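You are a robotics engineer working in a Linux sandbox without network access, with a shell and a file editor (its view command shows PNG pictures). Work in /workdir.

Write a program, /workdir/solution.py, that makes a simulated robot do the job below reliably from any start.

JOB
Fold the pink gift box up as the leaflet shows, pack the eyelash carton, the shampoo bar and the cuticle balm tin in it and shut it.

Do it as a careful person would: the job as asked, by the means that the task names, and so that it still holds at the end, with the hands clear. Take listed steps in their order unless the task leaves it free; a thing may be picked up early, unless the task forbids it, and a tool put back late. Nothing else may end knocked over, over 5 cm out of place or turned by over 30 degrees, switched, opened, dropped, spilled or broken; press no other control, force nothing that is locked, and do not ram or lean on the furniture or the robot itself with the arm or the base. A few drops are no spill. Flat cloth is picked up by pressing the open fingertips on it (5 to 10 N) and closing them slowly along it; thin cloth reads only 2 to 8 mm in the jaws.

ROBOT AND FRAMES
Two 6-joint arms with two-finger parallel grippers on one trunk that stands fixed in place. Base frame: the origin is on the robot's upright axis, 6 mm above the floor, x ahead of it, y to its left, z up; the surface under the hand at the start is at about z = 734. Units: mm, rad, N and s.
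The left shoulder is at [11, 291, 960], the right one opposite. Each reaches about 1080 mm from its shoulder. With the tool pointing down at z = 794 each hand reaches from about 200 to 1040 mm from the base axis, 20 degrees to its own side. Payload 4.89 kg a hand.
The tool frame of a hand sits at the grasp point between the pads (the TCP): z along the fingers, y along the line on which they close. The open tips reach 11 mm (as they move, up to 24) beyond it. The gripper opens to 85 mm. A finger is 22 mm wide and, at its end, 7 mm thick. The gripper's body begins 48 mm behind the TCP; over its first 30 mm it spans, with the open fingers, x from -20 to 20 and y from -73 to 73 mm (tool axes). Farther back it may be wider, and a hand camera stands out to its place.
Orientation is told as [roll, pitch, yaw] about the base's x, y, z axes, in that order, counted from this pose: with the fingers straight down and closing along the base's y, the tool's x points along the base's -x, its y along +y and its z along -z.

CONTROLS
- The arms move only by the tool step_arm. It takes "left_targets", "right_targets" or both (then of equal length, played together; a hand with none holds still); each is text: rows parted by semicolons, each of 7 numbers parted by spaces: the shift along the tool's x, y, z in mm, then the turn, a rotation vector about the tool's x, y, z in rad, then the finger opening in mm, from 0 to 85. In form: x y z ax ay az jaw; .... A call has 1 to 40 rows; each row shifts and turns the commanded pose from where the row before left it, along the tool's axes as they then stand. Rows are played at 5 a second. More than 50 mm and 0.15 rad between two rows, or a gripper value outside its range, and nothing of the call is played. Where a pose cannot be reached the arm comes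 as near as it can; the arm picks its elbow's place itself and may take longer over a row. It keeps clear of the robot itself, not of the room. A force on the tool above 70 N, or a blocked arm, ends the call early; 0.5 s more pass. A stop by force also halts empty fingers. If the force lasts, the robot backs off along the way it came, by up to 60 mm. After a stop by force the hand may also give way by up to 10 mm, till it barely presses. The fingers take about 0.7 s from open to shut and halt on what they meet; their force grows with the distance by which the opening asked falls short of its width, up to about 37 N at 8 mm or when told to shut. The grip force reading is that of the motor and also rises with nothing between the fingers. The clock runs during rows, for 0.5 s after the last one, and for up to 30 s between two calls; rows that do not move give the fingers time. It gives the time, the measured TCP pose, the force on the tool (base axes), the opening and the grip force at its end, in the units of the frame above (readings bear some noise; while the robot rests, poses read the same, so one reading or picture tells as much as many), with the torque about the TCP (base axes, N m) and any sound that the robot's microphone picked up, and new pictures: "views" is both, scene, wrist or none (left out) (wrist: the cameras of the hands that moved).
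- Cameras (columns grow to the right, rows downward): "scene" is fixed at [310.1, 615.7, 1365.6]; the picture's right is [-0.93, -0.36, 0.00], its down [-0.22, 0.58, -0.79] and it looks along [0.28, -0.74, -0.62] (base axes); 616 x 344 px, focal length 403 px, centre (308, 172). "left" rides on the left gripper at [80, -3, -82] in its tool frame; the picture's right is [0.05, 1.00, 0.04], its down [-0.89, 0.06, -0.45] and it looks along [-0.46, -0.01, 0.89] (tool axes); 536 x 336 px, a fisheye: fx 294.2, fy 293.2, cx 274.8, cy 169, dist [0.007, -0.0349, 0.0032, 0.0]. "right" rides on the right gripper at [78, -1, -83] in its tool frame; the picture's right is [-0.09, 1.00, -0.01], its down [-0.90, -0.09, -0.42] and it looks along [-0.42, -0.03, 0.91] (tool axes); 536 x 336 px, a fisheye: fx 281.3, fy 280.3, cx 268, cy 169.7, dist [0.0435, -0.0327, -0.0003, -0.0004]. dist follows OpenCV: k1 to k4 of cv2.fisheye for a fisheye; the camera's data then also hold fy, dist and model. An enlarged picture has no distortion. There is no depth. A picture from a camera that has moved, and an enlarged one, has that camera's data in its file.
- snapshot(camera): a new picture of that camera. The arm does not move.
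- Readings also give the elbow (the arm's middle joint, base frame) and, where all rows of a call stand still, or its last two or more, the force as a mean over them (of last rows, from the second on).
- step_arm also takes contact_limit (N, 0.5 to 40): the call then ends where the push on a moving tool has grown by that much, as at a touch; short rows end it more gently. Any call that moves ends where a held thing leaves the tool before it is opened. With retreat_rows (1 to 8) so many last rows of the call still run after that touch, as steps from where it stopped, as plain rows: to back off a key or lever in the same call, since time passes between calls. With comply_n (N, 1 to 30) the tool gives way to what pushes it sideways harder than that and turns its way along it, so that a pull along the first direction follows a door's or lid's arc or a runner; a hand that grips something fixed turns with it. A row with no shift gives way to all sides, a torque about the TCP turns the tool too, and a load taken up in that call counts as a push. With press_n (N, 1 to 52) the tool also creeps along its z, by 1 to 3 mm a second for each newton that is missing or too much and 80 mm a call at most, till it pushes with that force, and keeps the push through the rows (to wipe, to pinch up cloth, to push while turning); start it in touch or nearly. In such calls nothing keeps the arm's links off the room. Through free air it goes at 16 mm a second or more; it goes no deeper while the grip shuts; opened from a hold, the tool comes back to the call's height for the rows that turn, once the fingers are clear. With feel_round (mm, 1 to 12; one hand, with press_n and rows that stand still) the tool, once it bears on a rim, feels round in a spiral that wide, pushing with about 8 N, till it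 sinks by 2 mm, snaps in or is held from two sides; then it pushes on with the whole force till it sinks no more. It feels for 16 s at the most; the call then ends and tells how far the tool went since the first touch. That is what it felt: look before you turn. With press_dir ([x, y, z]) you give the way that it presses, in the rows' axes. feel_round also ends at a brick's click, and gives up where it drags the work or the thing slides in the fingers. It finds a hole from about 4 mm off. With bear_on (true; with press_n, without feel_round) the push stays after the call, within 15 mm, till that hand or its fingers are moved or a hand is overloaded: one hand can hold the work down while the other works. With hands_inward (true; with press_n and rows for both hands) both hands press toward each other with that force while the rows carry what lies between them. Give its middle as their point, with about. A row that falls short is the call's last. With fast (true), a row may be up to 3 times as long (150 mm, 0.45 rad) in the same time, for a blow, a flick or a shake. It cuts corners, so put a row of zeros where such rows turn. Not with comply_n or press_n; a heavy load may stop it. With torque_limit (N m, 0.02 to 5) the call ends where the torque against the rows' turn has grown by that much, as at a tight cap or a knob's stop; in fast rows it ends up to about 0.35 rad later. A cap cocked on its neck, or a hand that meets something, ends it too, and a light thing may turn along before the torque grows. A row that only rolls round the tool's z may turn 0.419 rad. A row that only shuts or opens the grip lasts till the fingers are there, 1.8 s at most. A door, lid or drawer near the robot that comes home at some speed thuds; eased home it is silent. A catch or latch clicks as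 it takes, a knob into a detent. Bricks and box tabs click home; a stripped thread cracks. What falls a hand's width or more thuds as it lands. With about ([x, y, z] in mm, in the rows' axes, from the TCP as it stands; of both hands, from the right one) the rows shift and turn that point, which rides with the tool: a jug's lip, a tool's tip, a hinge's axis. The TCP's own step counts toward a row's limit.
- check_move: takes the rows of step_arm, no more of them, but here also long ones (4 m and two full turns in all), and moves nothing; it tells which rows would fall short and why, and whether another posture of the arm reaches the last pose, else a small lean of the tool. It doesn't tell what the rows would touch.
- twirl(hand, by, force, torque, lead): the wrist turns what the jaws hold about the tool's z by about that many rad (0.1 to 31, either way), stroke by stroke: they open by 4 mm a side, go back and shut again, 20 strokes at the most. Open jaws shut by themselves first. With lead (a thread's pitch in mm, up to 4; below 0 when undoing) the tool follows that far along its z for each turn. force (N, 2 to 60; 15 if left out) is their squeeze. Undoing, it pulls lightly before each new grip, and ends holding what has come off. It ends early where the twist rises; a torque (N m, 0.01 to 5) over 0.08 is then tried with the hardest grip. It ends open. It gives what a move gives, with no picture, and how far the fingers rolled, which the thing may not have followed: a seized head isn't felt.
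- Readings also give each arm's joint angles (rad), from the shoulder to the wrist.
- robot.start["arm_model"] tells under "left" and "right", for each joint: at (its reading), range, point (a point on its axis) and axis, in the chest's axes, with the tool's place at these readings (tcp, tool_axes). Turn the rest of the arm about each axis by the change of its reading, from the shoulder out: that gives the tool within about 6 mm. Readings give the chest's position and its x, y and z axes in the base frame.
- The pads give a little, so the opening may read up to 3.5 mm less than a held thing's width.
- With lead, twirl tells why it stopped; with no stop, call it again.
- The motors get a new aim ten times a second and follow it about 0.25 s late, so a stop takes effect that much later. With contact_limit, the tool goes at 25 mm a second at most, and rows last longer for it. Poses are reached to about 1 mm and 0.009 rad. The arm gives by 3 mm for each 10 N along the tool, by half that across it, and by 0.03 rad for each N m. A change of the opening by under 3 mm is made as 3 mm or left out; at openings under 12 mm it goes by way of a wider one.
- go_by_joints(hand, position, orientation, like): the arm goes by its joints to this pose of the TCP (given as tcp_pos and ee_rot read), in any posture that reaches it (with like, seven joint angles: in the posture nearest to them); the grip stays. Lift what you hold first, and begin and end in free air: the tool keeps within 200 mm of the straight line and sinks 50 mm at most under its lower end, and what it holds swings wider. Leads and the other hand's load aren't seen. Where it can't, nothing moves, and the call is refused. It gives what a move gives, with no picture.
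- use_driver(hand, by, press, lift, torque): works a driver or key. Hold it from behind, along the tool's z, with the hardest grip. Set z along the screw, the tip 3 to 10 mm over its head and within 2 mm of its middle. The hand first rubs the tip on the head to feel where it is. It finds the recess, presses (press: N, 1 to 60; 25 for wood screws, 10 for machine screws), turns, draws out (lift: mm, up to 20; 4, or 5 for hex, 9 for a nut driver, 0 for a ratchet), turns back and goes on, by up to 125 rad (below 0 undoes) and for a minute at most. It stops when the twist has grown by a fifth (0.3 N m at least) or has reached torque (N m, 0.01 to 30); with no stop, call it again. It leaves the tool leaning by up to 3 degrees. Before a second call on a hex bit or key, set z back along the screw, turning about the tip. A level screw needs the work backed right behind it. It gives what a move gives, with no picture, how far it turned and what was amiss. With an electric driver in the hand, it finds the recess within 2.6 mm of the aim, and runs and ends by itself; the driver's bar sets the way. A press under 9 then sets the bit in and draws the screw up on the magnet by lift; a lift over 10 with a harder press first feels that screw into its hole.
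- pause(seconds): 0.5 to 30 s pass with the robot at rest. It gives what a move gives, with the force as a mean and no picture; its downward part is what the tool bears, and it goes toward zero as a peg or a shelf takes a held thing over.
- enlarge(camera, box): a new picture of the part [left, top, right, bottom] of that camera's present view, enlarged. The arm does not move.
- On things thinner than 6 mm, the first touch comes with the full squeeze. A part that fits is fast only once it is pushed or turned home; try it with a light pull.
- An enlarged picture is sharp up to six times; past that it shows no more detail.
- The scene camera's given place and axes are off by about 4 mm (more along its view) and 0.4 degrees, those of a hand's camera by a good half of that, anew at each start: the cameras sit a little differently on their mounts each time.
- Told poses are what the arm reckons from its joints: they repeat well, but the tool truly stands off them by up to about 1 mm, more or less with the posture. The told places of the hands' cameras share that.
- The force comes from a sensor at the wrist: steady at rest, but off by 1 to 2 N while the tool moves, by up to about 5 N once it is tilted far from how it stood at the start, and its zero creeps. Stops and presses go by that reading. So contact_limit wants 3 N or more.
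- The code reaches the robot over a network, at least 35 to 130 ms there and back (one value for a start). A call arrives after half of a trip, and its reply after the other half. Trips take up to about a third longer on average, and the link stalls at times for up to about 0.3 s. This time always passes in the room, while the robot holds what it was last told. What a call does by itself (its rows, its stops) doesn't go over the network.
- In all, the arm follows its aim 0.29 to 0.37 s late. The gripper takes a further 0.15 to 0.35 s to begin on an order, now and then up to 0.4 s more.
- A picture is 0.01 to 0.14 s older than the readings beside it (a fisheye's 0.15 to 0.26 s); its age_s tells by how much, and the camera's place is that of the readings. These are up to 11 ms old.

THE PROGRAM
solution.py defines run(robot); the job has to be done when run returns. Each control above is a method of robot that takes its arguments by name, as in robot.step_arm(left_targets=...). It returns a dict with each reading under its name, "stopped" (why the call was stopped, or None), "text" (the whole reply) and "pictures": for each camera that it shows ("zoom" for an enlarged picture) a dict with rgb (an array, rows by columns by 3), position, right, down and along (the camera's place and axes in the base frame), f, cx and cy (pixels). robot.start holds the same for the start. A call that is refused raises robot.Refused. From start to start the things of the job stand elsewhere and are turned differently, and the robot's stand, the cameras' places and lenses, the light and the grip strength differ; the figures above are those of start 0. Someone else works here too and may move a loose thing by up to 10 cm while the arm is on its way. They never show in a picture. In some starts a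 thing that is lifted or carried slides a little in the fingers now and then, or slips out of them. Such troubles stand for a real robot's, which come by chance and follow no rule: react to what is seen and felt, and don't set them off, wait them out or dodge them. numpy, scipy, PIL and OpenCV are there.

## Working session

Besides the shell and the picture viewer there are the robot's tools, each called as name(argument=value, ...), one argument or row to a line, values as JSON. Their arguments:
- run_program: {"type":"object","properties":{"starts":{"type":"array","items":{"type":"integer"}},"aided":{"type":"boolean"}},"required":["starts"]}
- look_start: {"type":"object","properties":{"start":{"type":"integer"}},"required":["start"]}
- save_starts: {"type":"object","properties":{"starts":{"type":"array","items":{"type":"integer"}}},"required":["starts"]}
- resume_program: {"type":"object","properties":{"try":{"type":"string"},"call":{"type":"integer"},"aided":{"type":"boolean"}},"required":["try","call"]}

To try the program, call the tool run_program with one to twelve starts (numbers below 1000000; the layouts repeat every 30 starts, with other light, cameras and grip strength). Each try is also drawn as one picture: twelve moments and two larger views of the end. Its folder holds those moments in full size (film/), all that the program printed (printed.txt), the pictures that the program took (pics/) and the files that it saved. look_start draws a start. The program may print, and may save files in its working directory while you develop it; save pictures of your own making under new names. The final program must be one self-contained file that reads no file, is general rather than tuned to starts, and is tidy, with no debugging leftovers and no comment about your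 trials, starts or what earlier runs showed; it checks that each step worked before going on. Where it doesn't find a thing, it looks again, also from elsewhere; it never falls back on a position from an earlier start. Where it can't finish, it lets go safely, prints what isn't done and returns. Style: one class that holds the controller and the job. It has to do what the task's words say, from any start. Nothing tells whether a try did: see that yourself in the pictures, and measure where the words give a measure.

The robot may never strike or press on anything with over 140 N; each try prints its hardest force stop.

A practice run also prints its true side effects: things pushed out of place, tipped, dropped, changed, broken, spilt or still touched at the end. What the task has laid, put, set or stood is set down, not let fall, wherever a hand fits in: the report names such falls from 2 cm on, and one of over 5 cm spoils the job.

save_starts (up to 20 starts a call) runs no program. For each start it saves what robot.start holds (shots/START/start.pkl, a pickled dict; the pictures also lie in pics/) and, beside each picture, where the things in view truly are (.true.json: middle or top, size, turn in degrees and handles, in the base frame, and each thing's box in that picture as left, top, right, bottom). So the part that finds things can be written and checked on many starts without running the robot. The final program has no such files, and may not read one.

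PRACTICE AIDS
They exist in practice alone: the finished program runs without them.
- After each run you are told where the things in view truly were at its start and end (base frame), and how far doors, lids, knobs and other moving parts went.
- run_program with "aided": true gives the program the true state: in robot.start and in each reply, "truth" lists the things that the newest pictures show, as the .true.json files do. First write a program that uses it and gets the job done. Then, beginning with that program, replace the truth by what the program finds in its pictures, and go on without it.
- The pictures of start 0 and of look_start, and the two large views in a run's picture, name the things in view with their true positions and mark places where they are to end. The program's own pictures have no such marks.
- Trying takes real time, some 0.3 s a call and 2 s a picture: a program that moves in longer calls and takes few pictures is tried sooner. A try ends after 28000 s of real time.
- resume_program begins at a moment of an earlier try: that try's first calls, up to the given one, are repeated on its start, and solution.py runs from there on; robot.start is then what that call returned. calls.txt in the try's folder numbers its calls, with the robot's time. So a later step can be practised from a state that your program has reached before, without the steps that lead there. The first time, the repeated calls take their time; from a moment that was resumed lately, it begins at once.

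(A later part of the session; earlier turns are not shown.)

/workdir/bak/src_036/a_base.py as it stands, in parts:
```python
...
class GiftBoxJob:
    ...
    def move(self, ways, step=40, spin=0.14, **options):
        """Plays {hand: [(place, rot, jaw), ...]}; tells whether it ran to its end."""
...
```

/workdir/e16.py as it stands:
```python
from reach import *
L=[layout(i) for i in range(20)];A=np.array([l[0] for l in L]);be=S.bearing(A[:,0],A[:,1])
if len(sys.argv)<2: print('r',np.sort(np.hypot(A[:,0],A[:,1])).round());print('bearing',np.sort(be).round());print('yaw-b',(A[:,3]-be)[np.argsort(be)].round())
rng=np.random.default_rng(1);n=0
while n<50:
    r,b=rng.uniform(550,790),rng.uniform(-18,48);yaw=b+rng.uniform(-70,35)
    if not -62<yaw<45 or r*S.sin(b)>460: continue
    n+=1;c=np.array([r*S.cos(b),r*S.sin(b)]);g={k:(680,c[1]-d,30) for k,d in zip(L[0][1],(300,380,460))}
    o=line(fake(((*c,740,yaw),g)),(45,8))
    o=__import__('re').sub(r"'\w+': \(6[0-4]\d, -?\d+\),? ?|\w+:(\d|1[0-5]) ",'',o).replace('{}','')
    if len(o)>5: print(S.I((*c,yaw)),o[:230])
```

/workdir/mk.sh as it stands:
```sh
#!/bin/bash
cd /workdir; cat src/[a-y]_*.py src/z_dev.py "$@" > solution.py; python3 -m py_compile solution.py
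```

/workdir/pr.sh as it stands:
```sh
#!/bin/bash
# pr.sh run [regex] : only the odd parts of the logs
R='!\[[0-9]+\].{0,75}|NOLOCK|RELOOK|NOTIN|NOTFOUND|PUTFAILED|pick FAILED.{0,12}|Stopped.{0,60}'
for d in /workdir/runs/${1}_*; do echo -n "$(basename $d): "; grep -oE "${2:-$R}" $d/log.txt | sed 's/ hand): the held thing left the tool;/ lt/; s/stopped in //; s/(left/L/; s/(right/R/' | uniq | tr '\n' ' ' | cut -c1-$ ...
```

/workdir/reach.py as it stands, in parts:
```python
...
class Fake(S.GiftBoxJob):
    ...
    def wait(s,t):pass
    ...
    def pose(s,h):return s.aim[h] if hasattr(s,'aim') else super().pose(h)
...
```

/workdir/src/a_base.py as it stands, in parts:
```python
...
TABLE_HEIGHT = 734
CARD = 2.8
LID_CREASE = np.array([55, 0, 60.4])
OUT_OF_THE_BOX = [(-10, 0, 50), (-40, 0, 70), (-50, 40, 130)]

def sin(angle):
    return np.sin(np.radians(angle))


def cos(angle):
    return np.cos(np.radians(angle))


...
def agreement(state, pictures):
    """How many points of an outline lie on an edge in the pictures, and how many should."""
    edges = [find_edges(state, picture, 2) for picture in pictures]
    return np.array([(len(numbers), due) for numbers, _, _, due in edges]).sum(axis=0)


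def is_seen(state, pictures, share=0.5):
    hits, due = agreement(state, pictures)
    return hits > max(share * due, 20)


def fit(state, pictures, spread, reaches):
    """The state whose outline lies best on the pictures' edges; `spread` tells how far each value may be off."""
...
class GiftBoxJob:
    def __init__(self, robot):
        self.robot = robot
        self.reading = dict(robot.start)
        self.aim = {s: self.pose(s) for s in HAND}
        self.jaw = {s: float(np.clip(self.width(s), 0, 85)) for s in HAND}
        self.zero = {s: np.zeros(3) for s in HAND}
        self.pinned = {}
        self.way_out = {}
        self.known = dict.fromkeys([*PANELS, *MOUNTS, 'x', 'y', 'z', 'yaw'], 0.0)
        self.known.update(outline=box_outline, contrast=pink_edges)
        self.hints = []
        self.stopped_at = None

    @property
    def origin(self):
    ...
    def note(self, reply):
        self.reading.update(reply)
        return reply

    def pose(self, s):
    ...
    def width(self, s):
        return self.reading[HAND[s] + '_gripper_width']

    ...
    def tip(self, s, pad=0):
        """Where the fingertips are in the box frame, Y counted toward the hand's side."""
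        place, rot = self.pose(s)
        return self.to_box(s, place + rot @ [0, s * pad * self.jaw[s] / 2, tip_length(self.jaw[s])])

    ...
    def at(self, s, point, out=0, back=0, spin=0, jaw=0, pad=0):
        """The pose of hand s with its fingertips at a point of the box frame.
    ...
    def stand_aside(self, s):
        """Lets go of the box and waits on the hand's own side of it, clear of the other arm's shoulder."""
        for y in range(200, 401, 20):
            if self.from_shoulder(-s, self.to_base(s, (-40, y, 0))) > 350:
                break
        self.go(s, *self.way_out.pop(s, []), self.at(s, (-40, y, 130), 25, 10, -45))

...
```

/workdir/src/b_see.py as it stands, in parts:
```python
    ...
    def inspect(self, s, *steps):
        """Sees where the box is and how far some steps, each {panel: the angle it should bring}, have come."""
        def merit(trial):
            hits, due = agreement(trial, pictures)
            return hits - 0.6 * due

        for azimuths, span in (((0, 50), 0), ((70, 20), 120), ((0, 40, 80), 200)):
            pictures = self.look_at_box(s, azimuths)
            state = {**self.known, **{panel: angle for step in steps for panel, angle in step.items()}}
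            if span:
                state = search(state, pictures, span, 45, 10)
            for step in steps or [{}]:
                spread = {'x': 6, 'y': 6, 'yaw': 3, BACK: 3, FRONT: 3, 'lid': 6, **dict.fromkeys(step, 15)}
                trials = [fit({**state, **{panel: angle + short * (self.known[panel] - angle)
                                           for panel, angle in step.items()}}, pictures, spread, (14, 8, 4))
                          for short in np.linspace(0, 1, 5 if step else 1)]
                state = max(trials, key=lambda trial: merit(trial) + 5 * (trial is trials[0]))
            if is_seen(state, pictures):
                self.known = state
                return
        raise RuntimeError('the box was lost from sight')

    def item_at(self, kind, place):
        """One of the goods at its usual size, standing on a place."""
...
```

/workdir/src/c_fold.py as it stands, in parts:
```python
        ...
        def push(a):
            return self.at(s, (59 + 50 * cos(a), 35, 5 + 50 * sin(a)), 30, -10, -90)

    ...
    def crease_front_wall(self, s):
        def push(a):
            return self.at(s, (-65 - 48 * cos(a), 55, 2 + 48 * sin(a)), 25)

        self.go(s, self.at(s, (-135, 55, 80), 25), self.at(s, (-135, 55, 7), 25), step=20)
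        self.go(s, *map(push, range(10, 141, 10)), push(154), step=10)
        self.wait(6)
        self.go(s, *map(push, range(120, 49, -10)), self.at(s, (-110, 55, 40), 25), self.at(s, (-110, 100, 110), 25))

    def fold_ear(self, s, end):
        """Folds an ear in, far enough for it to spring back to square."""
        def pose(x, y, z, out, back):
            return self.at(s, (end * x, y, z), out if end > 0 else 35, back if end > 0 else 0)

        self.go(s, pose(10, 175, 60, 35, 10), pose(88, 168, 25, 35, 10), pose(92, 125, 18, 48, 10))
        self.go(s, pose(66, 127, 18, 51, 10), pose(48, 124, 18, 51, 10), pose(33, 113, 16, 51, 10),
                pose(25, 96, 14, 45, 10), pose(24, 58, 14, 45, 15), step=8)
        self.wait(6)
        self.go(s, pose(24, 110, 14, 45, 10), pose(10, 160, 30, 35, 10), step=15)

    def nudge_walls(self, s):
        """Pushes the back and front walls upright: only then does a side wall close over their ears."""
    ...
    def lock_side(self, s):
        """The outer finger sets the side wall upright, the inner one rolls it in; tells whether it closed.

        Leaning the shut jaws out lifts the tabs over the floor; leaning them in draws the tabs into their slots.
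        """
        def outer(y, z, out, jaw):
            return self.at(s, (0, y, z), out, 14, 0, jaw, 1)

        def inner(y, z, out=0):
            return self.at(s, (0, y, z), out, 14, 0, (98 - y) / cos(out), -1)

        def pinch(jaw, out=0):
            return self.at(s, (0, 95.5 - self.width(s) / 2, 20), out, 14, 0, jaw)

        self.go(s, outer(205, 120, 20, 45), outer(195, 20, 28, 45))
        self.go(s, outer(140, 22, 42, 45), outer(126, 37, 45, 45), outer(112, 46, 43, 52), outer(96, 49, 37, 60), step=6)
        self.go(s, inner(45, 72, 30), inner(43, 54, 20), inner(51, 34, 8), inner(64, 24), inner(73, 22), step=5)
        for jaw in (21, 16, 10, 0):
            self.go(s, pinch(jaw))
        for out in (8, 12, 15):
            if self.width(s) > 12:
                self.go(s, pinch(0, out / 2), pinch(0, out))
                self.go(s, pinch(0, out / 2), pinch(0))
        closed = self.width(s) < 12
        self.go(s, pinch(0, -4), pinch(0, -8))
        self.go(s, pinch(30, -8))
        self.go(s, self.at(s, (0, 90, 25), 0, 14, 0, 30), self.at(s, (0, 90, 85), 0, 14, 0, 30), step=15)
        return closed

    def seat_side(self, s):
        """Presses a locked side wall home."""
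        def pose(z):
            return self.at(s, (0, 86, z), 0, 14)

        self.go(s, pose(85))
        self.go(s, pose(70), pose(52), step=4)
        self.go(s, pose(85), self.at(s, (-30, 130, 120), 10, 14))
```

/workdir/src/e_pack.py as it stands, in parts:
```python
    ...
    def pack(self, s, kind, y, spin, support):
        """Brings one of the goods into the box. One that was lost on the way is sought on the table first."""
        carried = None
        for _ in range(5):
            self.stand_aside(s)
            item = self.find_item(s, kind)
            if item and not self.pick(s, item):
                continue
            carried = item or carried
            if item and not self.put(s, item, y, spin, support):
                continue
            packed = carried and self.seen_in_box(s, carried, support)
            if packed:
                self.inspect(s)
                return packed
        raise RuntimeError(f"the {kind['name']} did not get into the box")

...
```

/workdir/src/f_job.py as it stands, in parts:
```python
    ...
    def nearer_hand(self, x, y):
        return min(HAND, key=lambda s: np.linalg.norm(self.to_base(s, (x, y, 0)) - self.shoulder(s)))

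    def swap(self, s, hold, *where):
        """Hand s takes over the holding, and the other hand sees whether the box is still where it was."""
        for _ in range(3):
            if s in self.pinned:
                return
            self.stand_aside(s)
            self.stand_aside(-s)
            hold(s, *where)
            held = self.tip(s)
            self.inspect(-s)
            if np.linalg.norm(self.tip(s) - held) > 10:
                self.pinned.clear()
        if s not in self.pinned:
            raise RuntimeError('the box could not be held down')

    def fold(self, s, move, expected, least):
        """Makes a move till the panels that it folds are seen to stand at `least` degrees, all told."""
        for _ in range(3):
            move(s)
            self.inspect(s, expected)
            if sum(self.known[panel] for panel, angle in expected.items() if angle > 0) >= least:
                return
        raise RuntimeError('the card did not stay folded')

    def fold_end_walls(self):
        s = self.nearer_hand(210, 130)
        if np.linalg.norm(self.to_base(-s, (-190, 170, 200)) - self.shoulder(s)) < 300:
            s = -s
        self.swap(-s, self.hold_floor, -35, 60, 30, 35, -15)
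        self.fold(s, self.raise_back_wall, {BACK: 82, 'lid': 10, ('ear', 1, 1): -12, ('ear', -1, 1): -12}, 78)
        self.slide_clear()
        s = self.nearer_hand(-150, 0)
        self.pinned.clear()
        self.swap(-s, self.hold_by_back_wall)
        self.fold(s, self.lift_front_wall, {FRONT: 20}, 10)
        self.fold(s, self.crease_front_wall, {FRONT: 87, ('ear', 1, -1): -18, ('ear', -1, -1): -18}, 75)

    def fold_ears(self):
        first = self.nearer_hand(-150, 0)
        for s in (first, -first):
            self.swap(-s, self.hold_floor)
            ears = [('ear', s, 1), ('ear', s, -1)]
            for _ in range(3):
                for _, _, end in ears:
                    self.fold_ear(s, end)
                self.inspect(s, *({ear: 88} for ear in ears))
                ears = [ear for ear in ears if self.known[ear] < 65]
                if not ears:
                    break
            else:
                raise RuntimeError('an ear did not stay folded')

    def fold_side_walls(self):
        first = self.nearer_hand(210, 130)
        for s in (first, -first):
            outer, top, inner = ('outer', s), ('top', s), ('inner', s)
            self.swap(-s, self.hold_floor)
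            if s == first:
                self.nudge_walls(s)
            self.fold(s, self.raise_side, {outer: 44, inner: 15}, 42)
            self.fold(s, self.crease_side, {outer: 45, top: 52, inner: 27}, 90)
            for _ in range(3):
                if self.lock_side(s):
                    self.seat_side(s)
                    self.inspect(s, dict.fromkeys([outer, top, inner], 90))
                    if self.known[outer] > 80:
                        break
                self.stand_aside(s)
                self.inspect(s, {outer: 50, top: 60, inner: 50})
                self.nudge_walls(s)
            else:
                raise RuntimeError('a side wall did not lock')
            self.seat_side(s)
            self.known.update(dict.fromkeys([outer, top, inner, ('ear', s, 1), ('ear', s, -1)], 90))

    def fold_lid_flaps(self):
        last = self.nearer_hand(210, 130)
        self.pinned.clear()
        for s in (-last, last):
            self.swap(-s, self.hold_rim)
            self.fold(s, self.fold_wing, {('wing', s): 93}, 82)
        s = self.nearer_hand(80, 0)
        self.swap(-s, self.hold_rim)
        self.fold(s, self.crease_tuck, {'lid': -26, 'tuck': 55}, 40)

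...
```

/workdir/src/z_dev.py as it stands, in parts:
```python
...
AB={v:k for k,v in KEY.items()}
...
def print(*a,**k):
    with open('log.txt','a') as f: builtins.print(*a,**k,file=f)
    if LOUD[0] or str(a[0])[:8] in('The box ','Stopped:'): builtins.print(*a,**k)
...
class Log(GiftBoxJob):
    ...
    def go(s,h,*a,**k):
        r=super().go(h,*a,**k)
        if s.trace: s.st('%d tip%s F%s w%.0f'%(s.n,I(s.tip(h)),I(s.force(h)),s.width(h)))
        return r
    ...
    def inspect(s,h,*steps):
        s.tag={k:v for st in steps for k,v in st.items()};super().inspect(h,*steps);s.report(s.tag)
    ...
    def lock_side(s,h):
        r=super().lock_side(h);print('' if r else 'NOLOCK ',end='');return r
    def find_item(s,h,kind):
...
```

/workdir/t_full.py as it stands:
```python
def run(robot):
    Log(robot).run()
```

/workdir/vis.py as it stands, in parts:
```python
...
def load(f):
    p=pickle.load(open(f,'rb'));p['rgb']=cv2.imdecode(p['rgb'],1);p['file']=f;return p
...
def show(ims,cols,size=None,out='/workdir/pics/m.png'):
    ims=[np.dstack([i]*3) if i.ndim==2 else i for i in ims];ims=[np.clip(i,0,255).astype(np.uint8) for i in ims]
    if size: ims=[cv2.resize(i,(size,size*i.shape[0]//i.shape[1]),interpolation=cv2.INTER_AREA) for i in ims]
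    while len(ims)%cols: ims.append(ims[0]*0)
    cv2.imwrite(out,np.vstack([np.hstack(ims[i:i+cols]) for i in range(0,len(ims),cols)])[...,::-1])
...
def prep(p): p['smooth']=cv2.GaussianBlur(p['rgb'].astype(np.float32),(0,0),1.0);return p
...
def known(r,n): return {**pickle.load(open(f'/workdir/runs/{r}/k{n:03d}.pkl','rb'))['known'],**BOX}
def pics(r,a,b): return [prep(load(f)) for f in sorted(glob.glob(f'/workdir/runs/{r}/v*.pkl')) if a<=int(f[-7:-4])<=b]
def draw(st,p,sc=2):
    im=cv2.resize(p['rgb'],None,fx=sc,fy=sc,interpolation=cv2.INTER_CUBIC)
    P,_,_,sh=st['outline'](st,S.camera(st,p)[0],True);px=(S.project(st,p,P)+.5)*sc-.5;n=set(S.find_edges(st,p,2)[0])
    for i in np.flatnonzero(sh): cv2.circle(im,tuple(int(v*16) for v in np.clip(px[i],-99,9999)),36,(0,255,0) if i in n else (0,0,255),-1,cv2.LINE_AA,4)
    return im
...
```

```bash
cd /workdir; head -14 runs/055_start3005/log.txt | grep -v '^$' | cut -c1-170; ./pr.sh 05[0-5] 'fw=[89][0-9]/[0-9]+ [lr]fe/-[0-9]+' | sed 's/_start/:/; s/fw=//; s/lfe//' | tr '\n' ' '; python3 - <<'E'
from vis import *
P=pics('055_start3005',80,165);print([p['file'][-7:-4] for p in P])
show([p['rgb'] for p in P[:12]],6,210)
E
```

```text
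[20]  z -2.1
[31]  [52] bw=85/85 l=11/11 lbe/-10 rbe/-10
[65] bw/80 [78] fw=21/21
[88] fw=90/90 lfe/-30 rfe/-30
RELOOK [108] lbe=88/89 lfe/-17
[118] lfe=89/88 fw/86
[129]  [143] rbe=87/88
RELOOK [159] rfe=88/-82
[170]  [192] low=43/43 liw=18/16 bw/84 l/9
[204] low=49/50 lwt=52/54 liw=28/25
  ![207] stopped in row 11 (left hand): the held thing left the tool;  @lock_side+16
  ![218] heard: click, click @lock_side+24
050:1:  050:11: 88/88 /-20  050:16: 88/88 /-20  050:19: 87/87 /-16  050:3: 89/89 /-24  050:4: 87/87 /-16  050:6: 89/89 /-23  050:9: 86/87 /-16  051:1: 89/89 /-25  051:1000: 88/88 /-23  051:107: 88/88 /-22  051:16: 88/88 /-21  051:2012: 88/88 /-19  051:228: 87/87 /-16  051:3005: 89/89 /-23  051:4002: 88/88 /-21  051:5024: 88/87 /-17  052:228:  053:5024:  054:1000: 87/88 /-20  054:5024: 88/88 /-20  054:6013: 84/84 /-7  054:7028: 88/88 /-19  054:8014: 88/87 /-17  054:9007: 88/88 /-22  055:1000: 87/88 /-21  055:19: 87/88 /-19  055:3005: 90/90 /-30  055:6013: 85/85 /-9  ['085', '088', '099', '102', '105', '108', '115', '118', '126', '129', '140', '143', '150', '153', '156', '159']
```

View /workdir/pics/m.png

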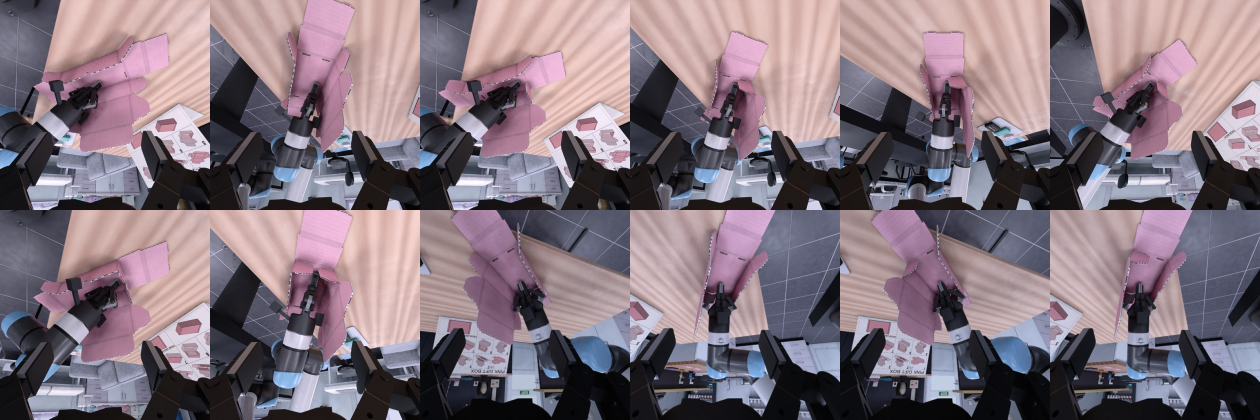

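```bash
cd /workdir && python3 - <<'E'
p='src/c_fold.py';t=open(p).read()
t=t.replace('''        self.go(s, pose(10, 175, 60, 35, 10), pose(88, 168, 25, 35, 10), pose(92, 125, 18, 48, 10))
        self.go(s, pose(66, 127, 18, 51, 10), pose(48, 124, 18, 51, 10), pose(33, 113, 16, 51, 10),
                pose(25, 96, 14, 45, 10), pose(24, 58, 14, 45, 15), step=8)
        self.wait(6)
        self.go(s, pose(24, 110, 14, 45, 10), pose(10, 160, 30, 35, 10), step=15)
''','''        def round_ear(radius, angle, z, out):
            return pose(55 - radius * sin(angle), 90 + radius * cos(angle), z, out)

        behind = min(self.known['ear', s, end], -14) - 32
        self.go(s, pose(10, 175, 60, 35), round_ear(85, -23, 25, 35), round_ear(80, behind / 2 - 8, 24, 36),
                round_ear(72, behind + 12, 21, 41), round_ear(49, behind, 18, 48))
        self.go(s, round_ear(43, behind / 2 - 8, 18, 50), pose(66, 127, 18, 51), pose(48, 124, 18, 51),
                pose(33, 113, 16, 51), pose(25, 96, 14, 45), pose(24, 58, 14, 45, 15), step=8)
        self.wait(6)
        self.go(s, pose(24, 110, 14, 45), pose(10, 160, 30, 35), step=15)
''').replace("def pose(x, y, z, out, back):\n            return self.at(s, (end * x","def pose(x, y, z, out, back=10):\n            return self.at(s, (end * x")
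t=t.replace("push(154), step=10","push(153), step=10")
open(p,'w').write(t)
E
./mk.sh t_full.py; python3 reach.py 14 15 12; cat > e17.py <<'E'
from vis import *
import sys
class F(S.GiftBoxJob):
    def __init__(s):pass
    def look_at_box(s,h,az):return P
ims=[]
for d in ['runs/055_start3005']+sorted(glob.glob('runs/05[14]*'))[:int(sys.argv[1])]:
    fs=sorted(glob.glob(d+'/v[01]*.pkl'));o=[]
    for a,b in zip(fs,fs[1:]):
        n=int(b[-7:-4])
        if not glob.glob(d+'/k%03d.pkl'%n): continue
        P=[prep(load(a)),prep(load(b))];tag=P[1]['tag']
        if not(isinstance(tag,dict) and tag and all(k[0]=='ear' for k in tag)): continue
        k=known(d[5:],n)
        for e in tag:
            m=[]
            for ang in(88,46,4,-38,-80):
                f=S.fit({**k,e:ang},P,{'x':6,'y':6,'yaw':3,S.BACK:3,S.FRONT:3,'lid':6,e:15},(14,8,4));h,du=S.agreement(f,P);m.append(h-.6*du)
            o.append('%s/%.0f:%.0f,%.0f'%(S.AB[e],P[1]['truth'][S.AB[e]]['now'],m[0]-max(m[1:4]),m[0]-m[4]))
        if '055' in d and n==159: ims=[draw(k,p,1) for p in P]+[draw({**k,e:-82},p,1) for p in P]
    print(d[5:],*o)
show(ims,4,320)
E
python3 e17.py 8
```

```text
14 (594,345,39)  {'stand_asideL': (605, 51), 'look_at_boxL': (601, 31), 'crease_front_wallL': (606, -20), 'fold_earL': (634, 4), 'nudge_wallsL': (609, -9), 'crease_sideL': (625, 4), 'lock_sideL': (624, 0), 'hold_rimL': (604, 56)}| 
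15 (564,13,33)  {'fold_earL': (612, -46), 'crease_sideL': (600, -48)}| 
12 (670,-140,-60) fold_earL:17 round_earL:20 raise_sideL:9 fold_wingL:12 | 
055_start3005 lbe/89:19,32 lfe/-17:-27,12 lfe/88:0,24 rbe/88:16,36 rfe/-30:-19,-20 rfe/-82:-23,-23
051_start1 lbe/88:1,29 lfe/90:0,25 rbe/89:0,32 rfe/89:0,25
051_start1000 rbe/88:13,28 rfe/91:8,27 lbe/87:10,20 lfe/90:1,24
051_start107 rbe/87:1,29 rfe/90:1,26 lbe/87:0,34 lfe/90:0,32
051_start16 lbe/88:0,33 lfe/90:0,28 rbe/88:0,31 rfe/89:0,25
051_start2012 lbe/88:0,28 lfe/90:0,25 rbe/88:9,32 rfe/89:14,34
051_start228 lbe/87:0,31 lfe/89:-2,27 rbe/88:20,32 rfe/88:-1,30
051_start3005 lbe/88:0,31 lfe/90:0,24 rbe/88:11,30 rfe/89:-0,33
051_start4002 rbe/88:14,27 rfe/88:0,33 lbe/88:22,20 lfe/90:1,28
```

View /workdir/pics/m.png

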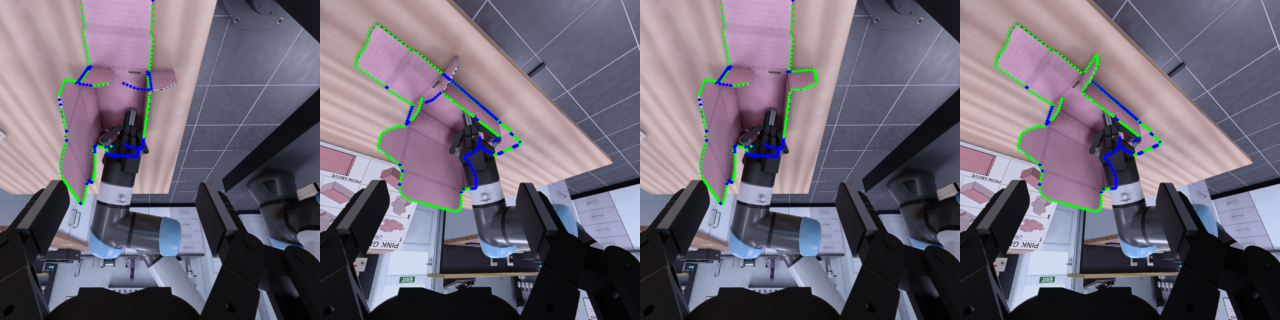

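```bash
cd /workdir && python3 - <<'E'
p='src/f_job.py';t=open(p).read()
a=t.index('    def swap(');b=t.index('    def fold_end_walls')
t=t[:a]+'''    def swap(self, s, hold, *where):
        """Hand s takes over the holding of the box."""
        self.holding = s, hold, where
        self.keep_hold()

    def keep_hold(self):
        """Takes hold anew if the box is not held, and sees with the other hand that it has stayed in place."""
        s, hold, where = self.holding
        for _ in range(4):
            if s not in self.pinned:
                self.stand_aside(s)
                self.stand_aside(-s)
                hold(s, *where)
                self.inspect(-s)
        if s not in self.pinned:
            raise RuntimeError('the box could not be held down')

    def fold(self, s, move, expected, least):
        """Makes a move till the panels that it folds are seen to stand at `least` degrees, all told."""
        for _ in range(3):
            self.keep_hold()
            move(s)
            self.inspect(s, expected)
            if sum(self.known[panel] for panel, angle in expected.items() if angle > 0) >= least:
                return
        raise RuntimeError('the card did not stay folded')

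'''+t[b:]
t=t.replace('''                for _, _, end in ears:
                    self.fold_ear(s, end)
''','''                self.keep_hold()
                for _, _, end in ears:
                    self.fold_ear(s, end)
                self.known.update(dict.fromkeys(ears, EAR_BENT_BACK))
''')
a=t.index('    def fold_side_walls');b=t.index('    def fold_lid_flaps')
t=t[:a]+'''    def close_side(self, s):
        """Rolls a creased side wall in till it stands by itself and both its tabs have clicked home."""
        square = dict.fromkeys([('outer', s), ('top', s), ('inner', s)], 90)
        self.clicks = 0
        for _ in range(3):
            self.keep_hold()
            self.lock_side(s)
            self.inspect(s, square)
            if self.known['outer', s] < 75:
                self.clicks = 0
                self.nudge_walls(s)
                continue
            self.seat_side(s)
            if self.clicks >= 2:
                break
        if self.known['outer', s] < 75:
            raise RuntimeError('a side wall did not lock')
        self.known.update({**square, ('ear', s, 1): 90, ('ear', s, -1): 90})

    def fold_side_walls(self):
        first = self.nearer_hand(210, 130)
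        for s in (first, -first):
            self.swap(-s, self.hold_floor)
            if s == first:
                self.nudge_walls(s)
            self.fold(s, self.raise_side, {('outer', s): 44, ('inner', s): 15}, 42)
            self.fold(s, self.crease_side, {('outer', s): 45, ('top', s): 52, ('inner', s): 27}, 90)
            self.close_side(s)

'''+t[b:]
open(p,'w').write(t)

p='src/b_see.py';t=open(p).read()
t=t.replace('''            if is_seen(state, pictures):
                self.known = state
                return
        raise RuntimeError('the box was lost''','''            if is_seen(state, pictures):
                held, self.known = self.tip(-s), state
                if np.linalg.norm(self.tip(-s) - held) > 10:
                    self.pinned.clear()
                return
        raise RuntimeError('the box was lost''')
t=t.replace('''        """Sees where the box is and how far some steps, each {panel: the angle it should bring}, have come."""
''','''        """Sees where the box is and how far some steps, each {panel: the angle it should bring}, have come.

        Each panel is sought between that angle and its last known one. A box that has slid is no longer held.
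        """
''')
open(p,'w').write(t)

p='src/c_fold.py';t=open(p).read()
t=t.replace("        closed = self.width(s) < 12\n","").replace("        return closed\n","        self.go(s, self.at(s, (-30, 130, 120), 10, 14, 0, 30))\n").replace("rolls it in; tells whether it closed.","rolls it in.")
t=t.replace("pose(70), pose(52), step=4","pose(70), pose(49), step=4")
open(p,'w').write(t)

p='src/e_pack.py';t=open(p).read()
t=t.replace("""        for _ in range(5):
            self.stand_aside(s)
""","""        for _ in range(5):
            self.keep_hold()
            self.stand_aside(s)
""")
open(p,'w').write(t)

p='src/a_base.py';t=open(p).read()
t=t.replace("        self.pinned = {}\n","        self.holding = None\n        self.pinned = {}\n").replace("        self.stopped_at = None\n","        self.stopped_at = None\n        self.clicks = 0\n")
t=t.replace("        self.reading.update(reply)\n","        self.reading.update(reply)\n        self.clicks += ''.join(re.findall(r'heard:.*', reply.get('text', ''))).count('click')\n")
t=t.replace("CARD = 2.8\n","CARD = 2.8\nEAR_BENT_BACK = -80\n")
open(p,'w').write(t)
p='src/z_dev.py';t=open(p).read()
t=t.replace("r=super().lock_side(h);print('' if r else 'NOLOCK ',end='');return r","super().lock_side(h);print('' if s.clicks==2 else 'NOLOCK ',end='')")
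open(p,'w').write(t)
E
sed -i "s/| uniq | tr/| grep -vE 'lt  @(lock_side|shut_lid)|click, click @lock' | uniq | tr/" pr.sh
./mk.sh t_full.py; python3 reach.py 13 0; cp -r src bak/src_056
```

```text
13 (414,444,-21) fold_wingR:11 push_asideR:11 | lift_back_wallR:38(kn/up) fold_wingR:31(w3/up) putR:43(w2/up)
0 (588,2,22)  | 
```

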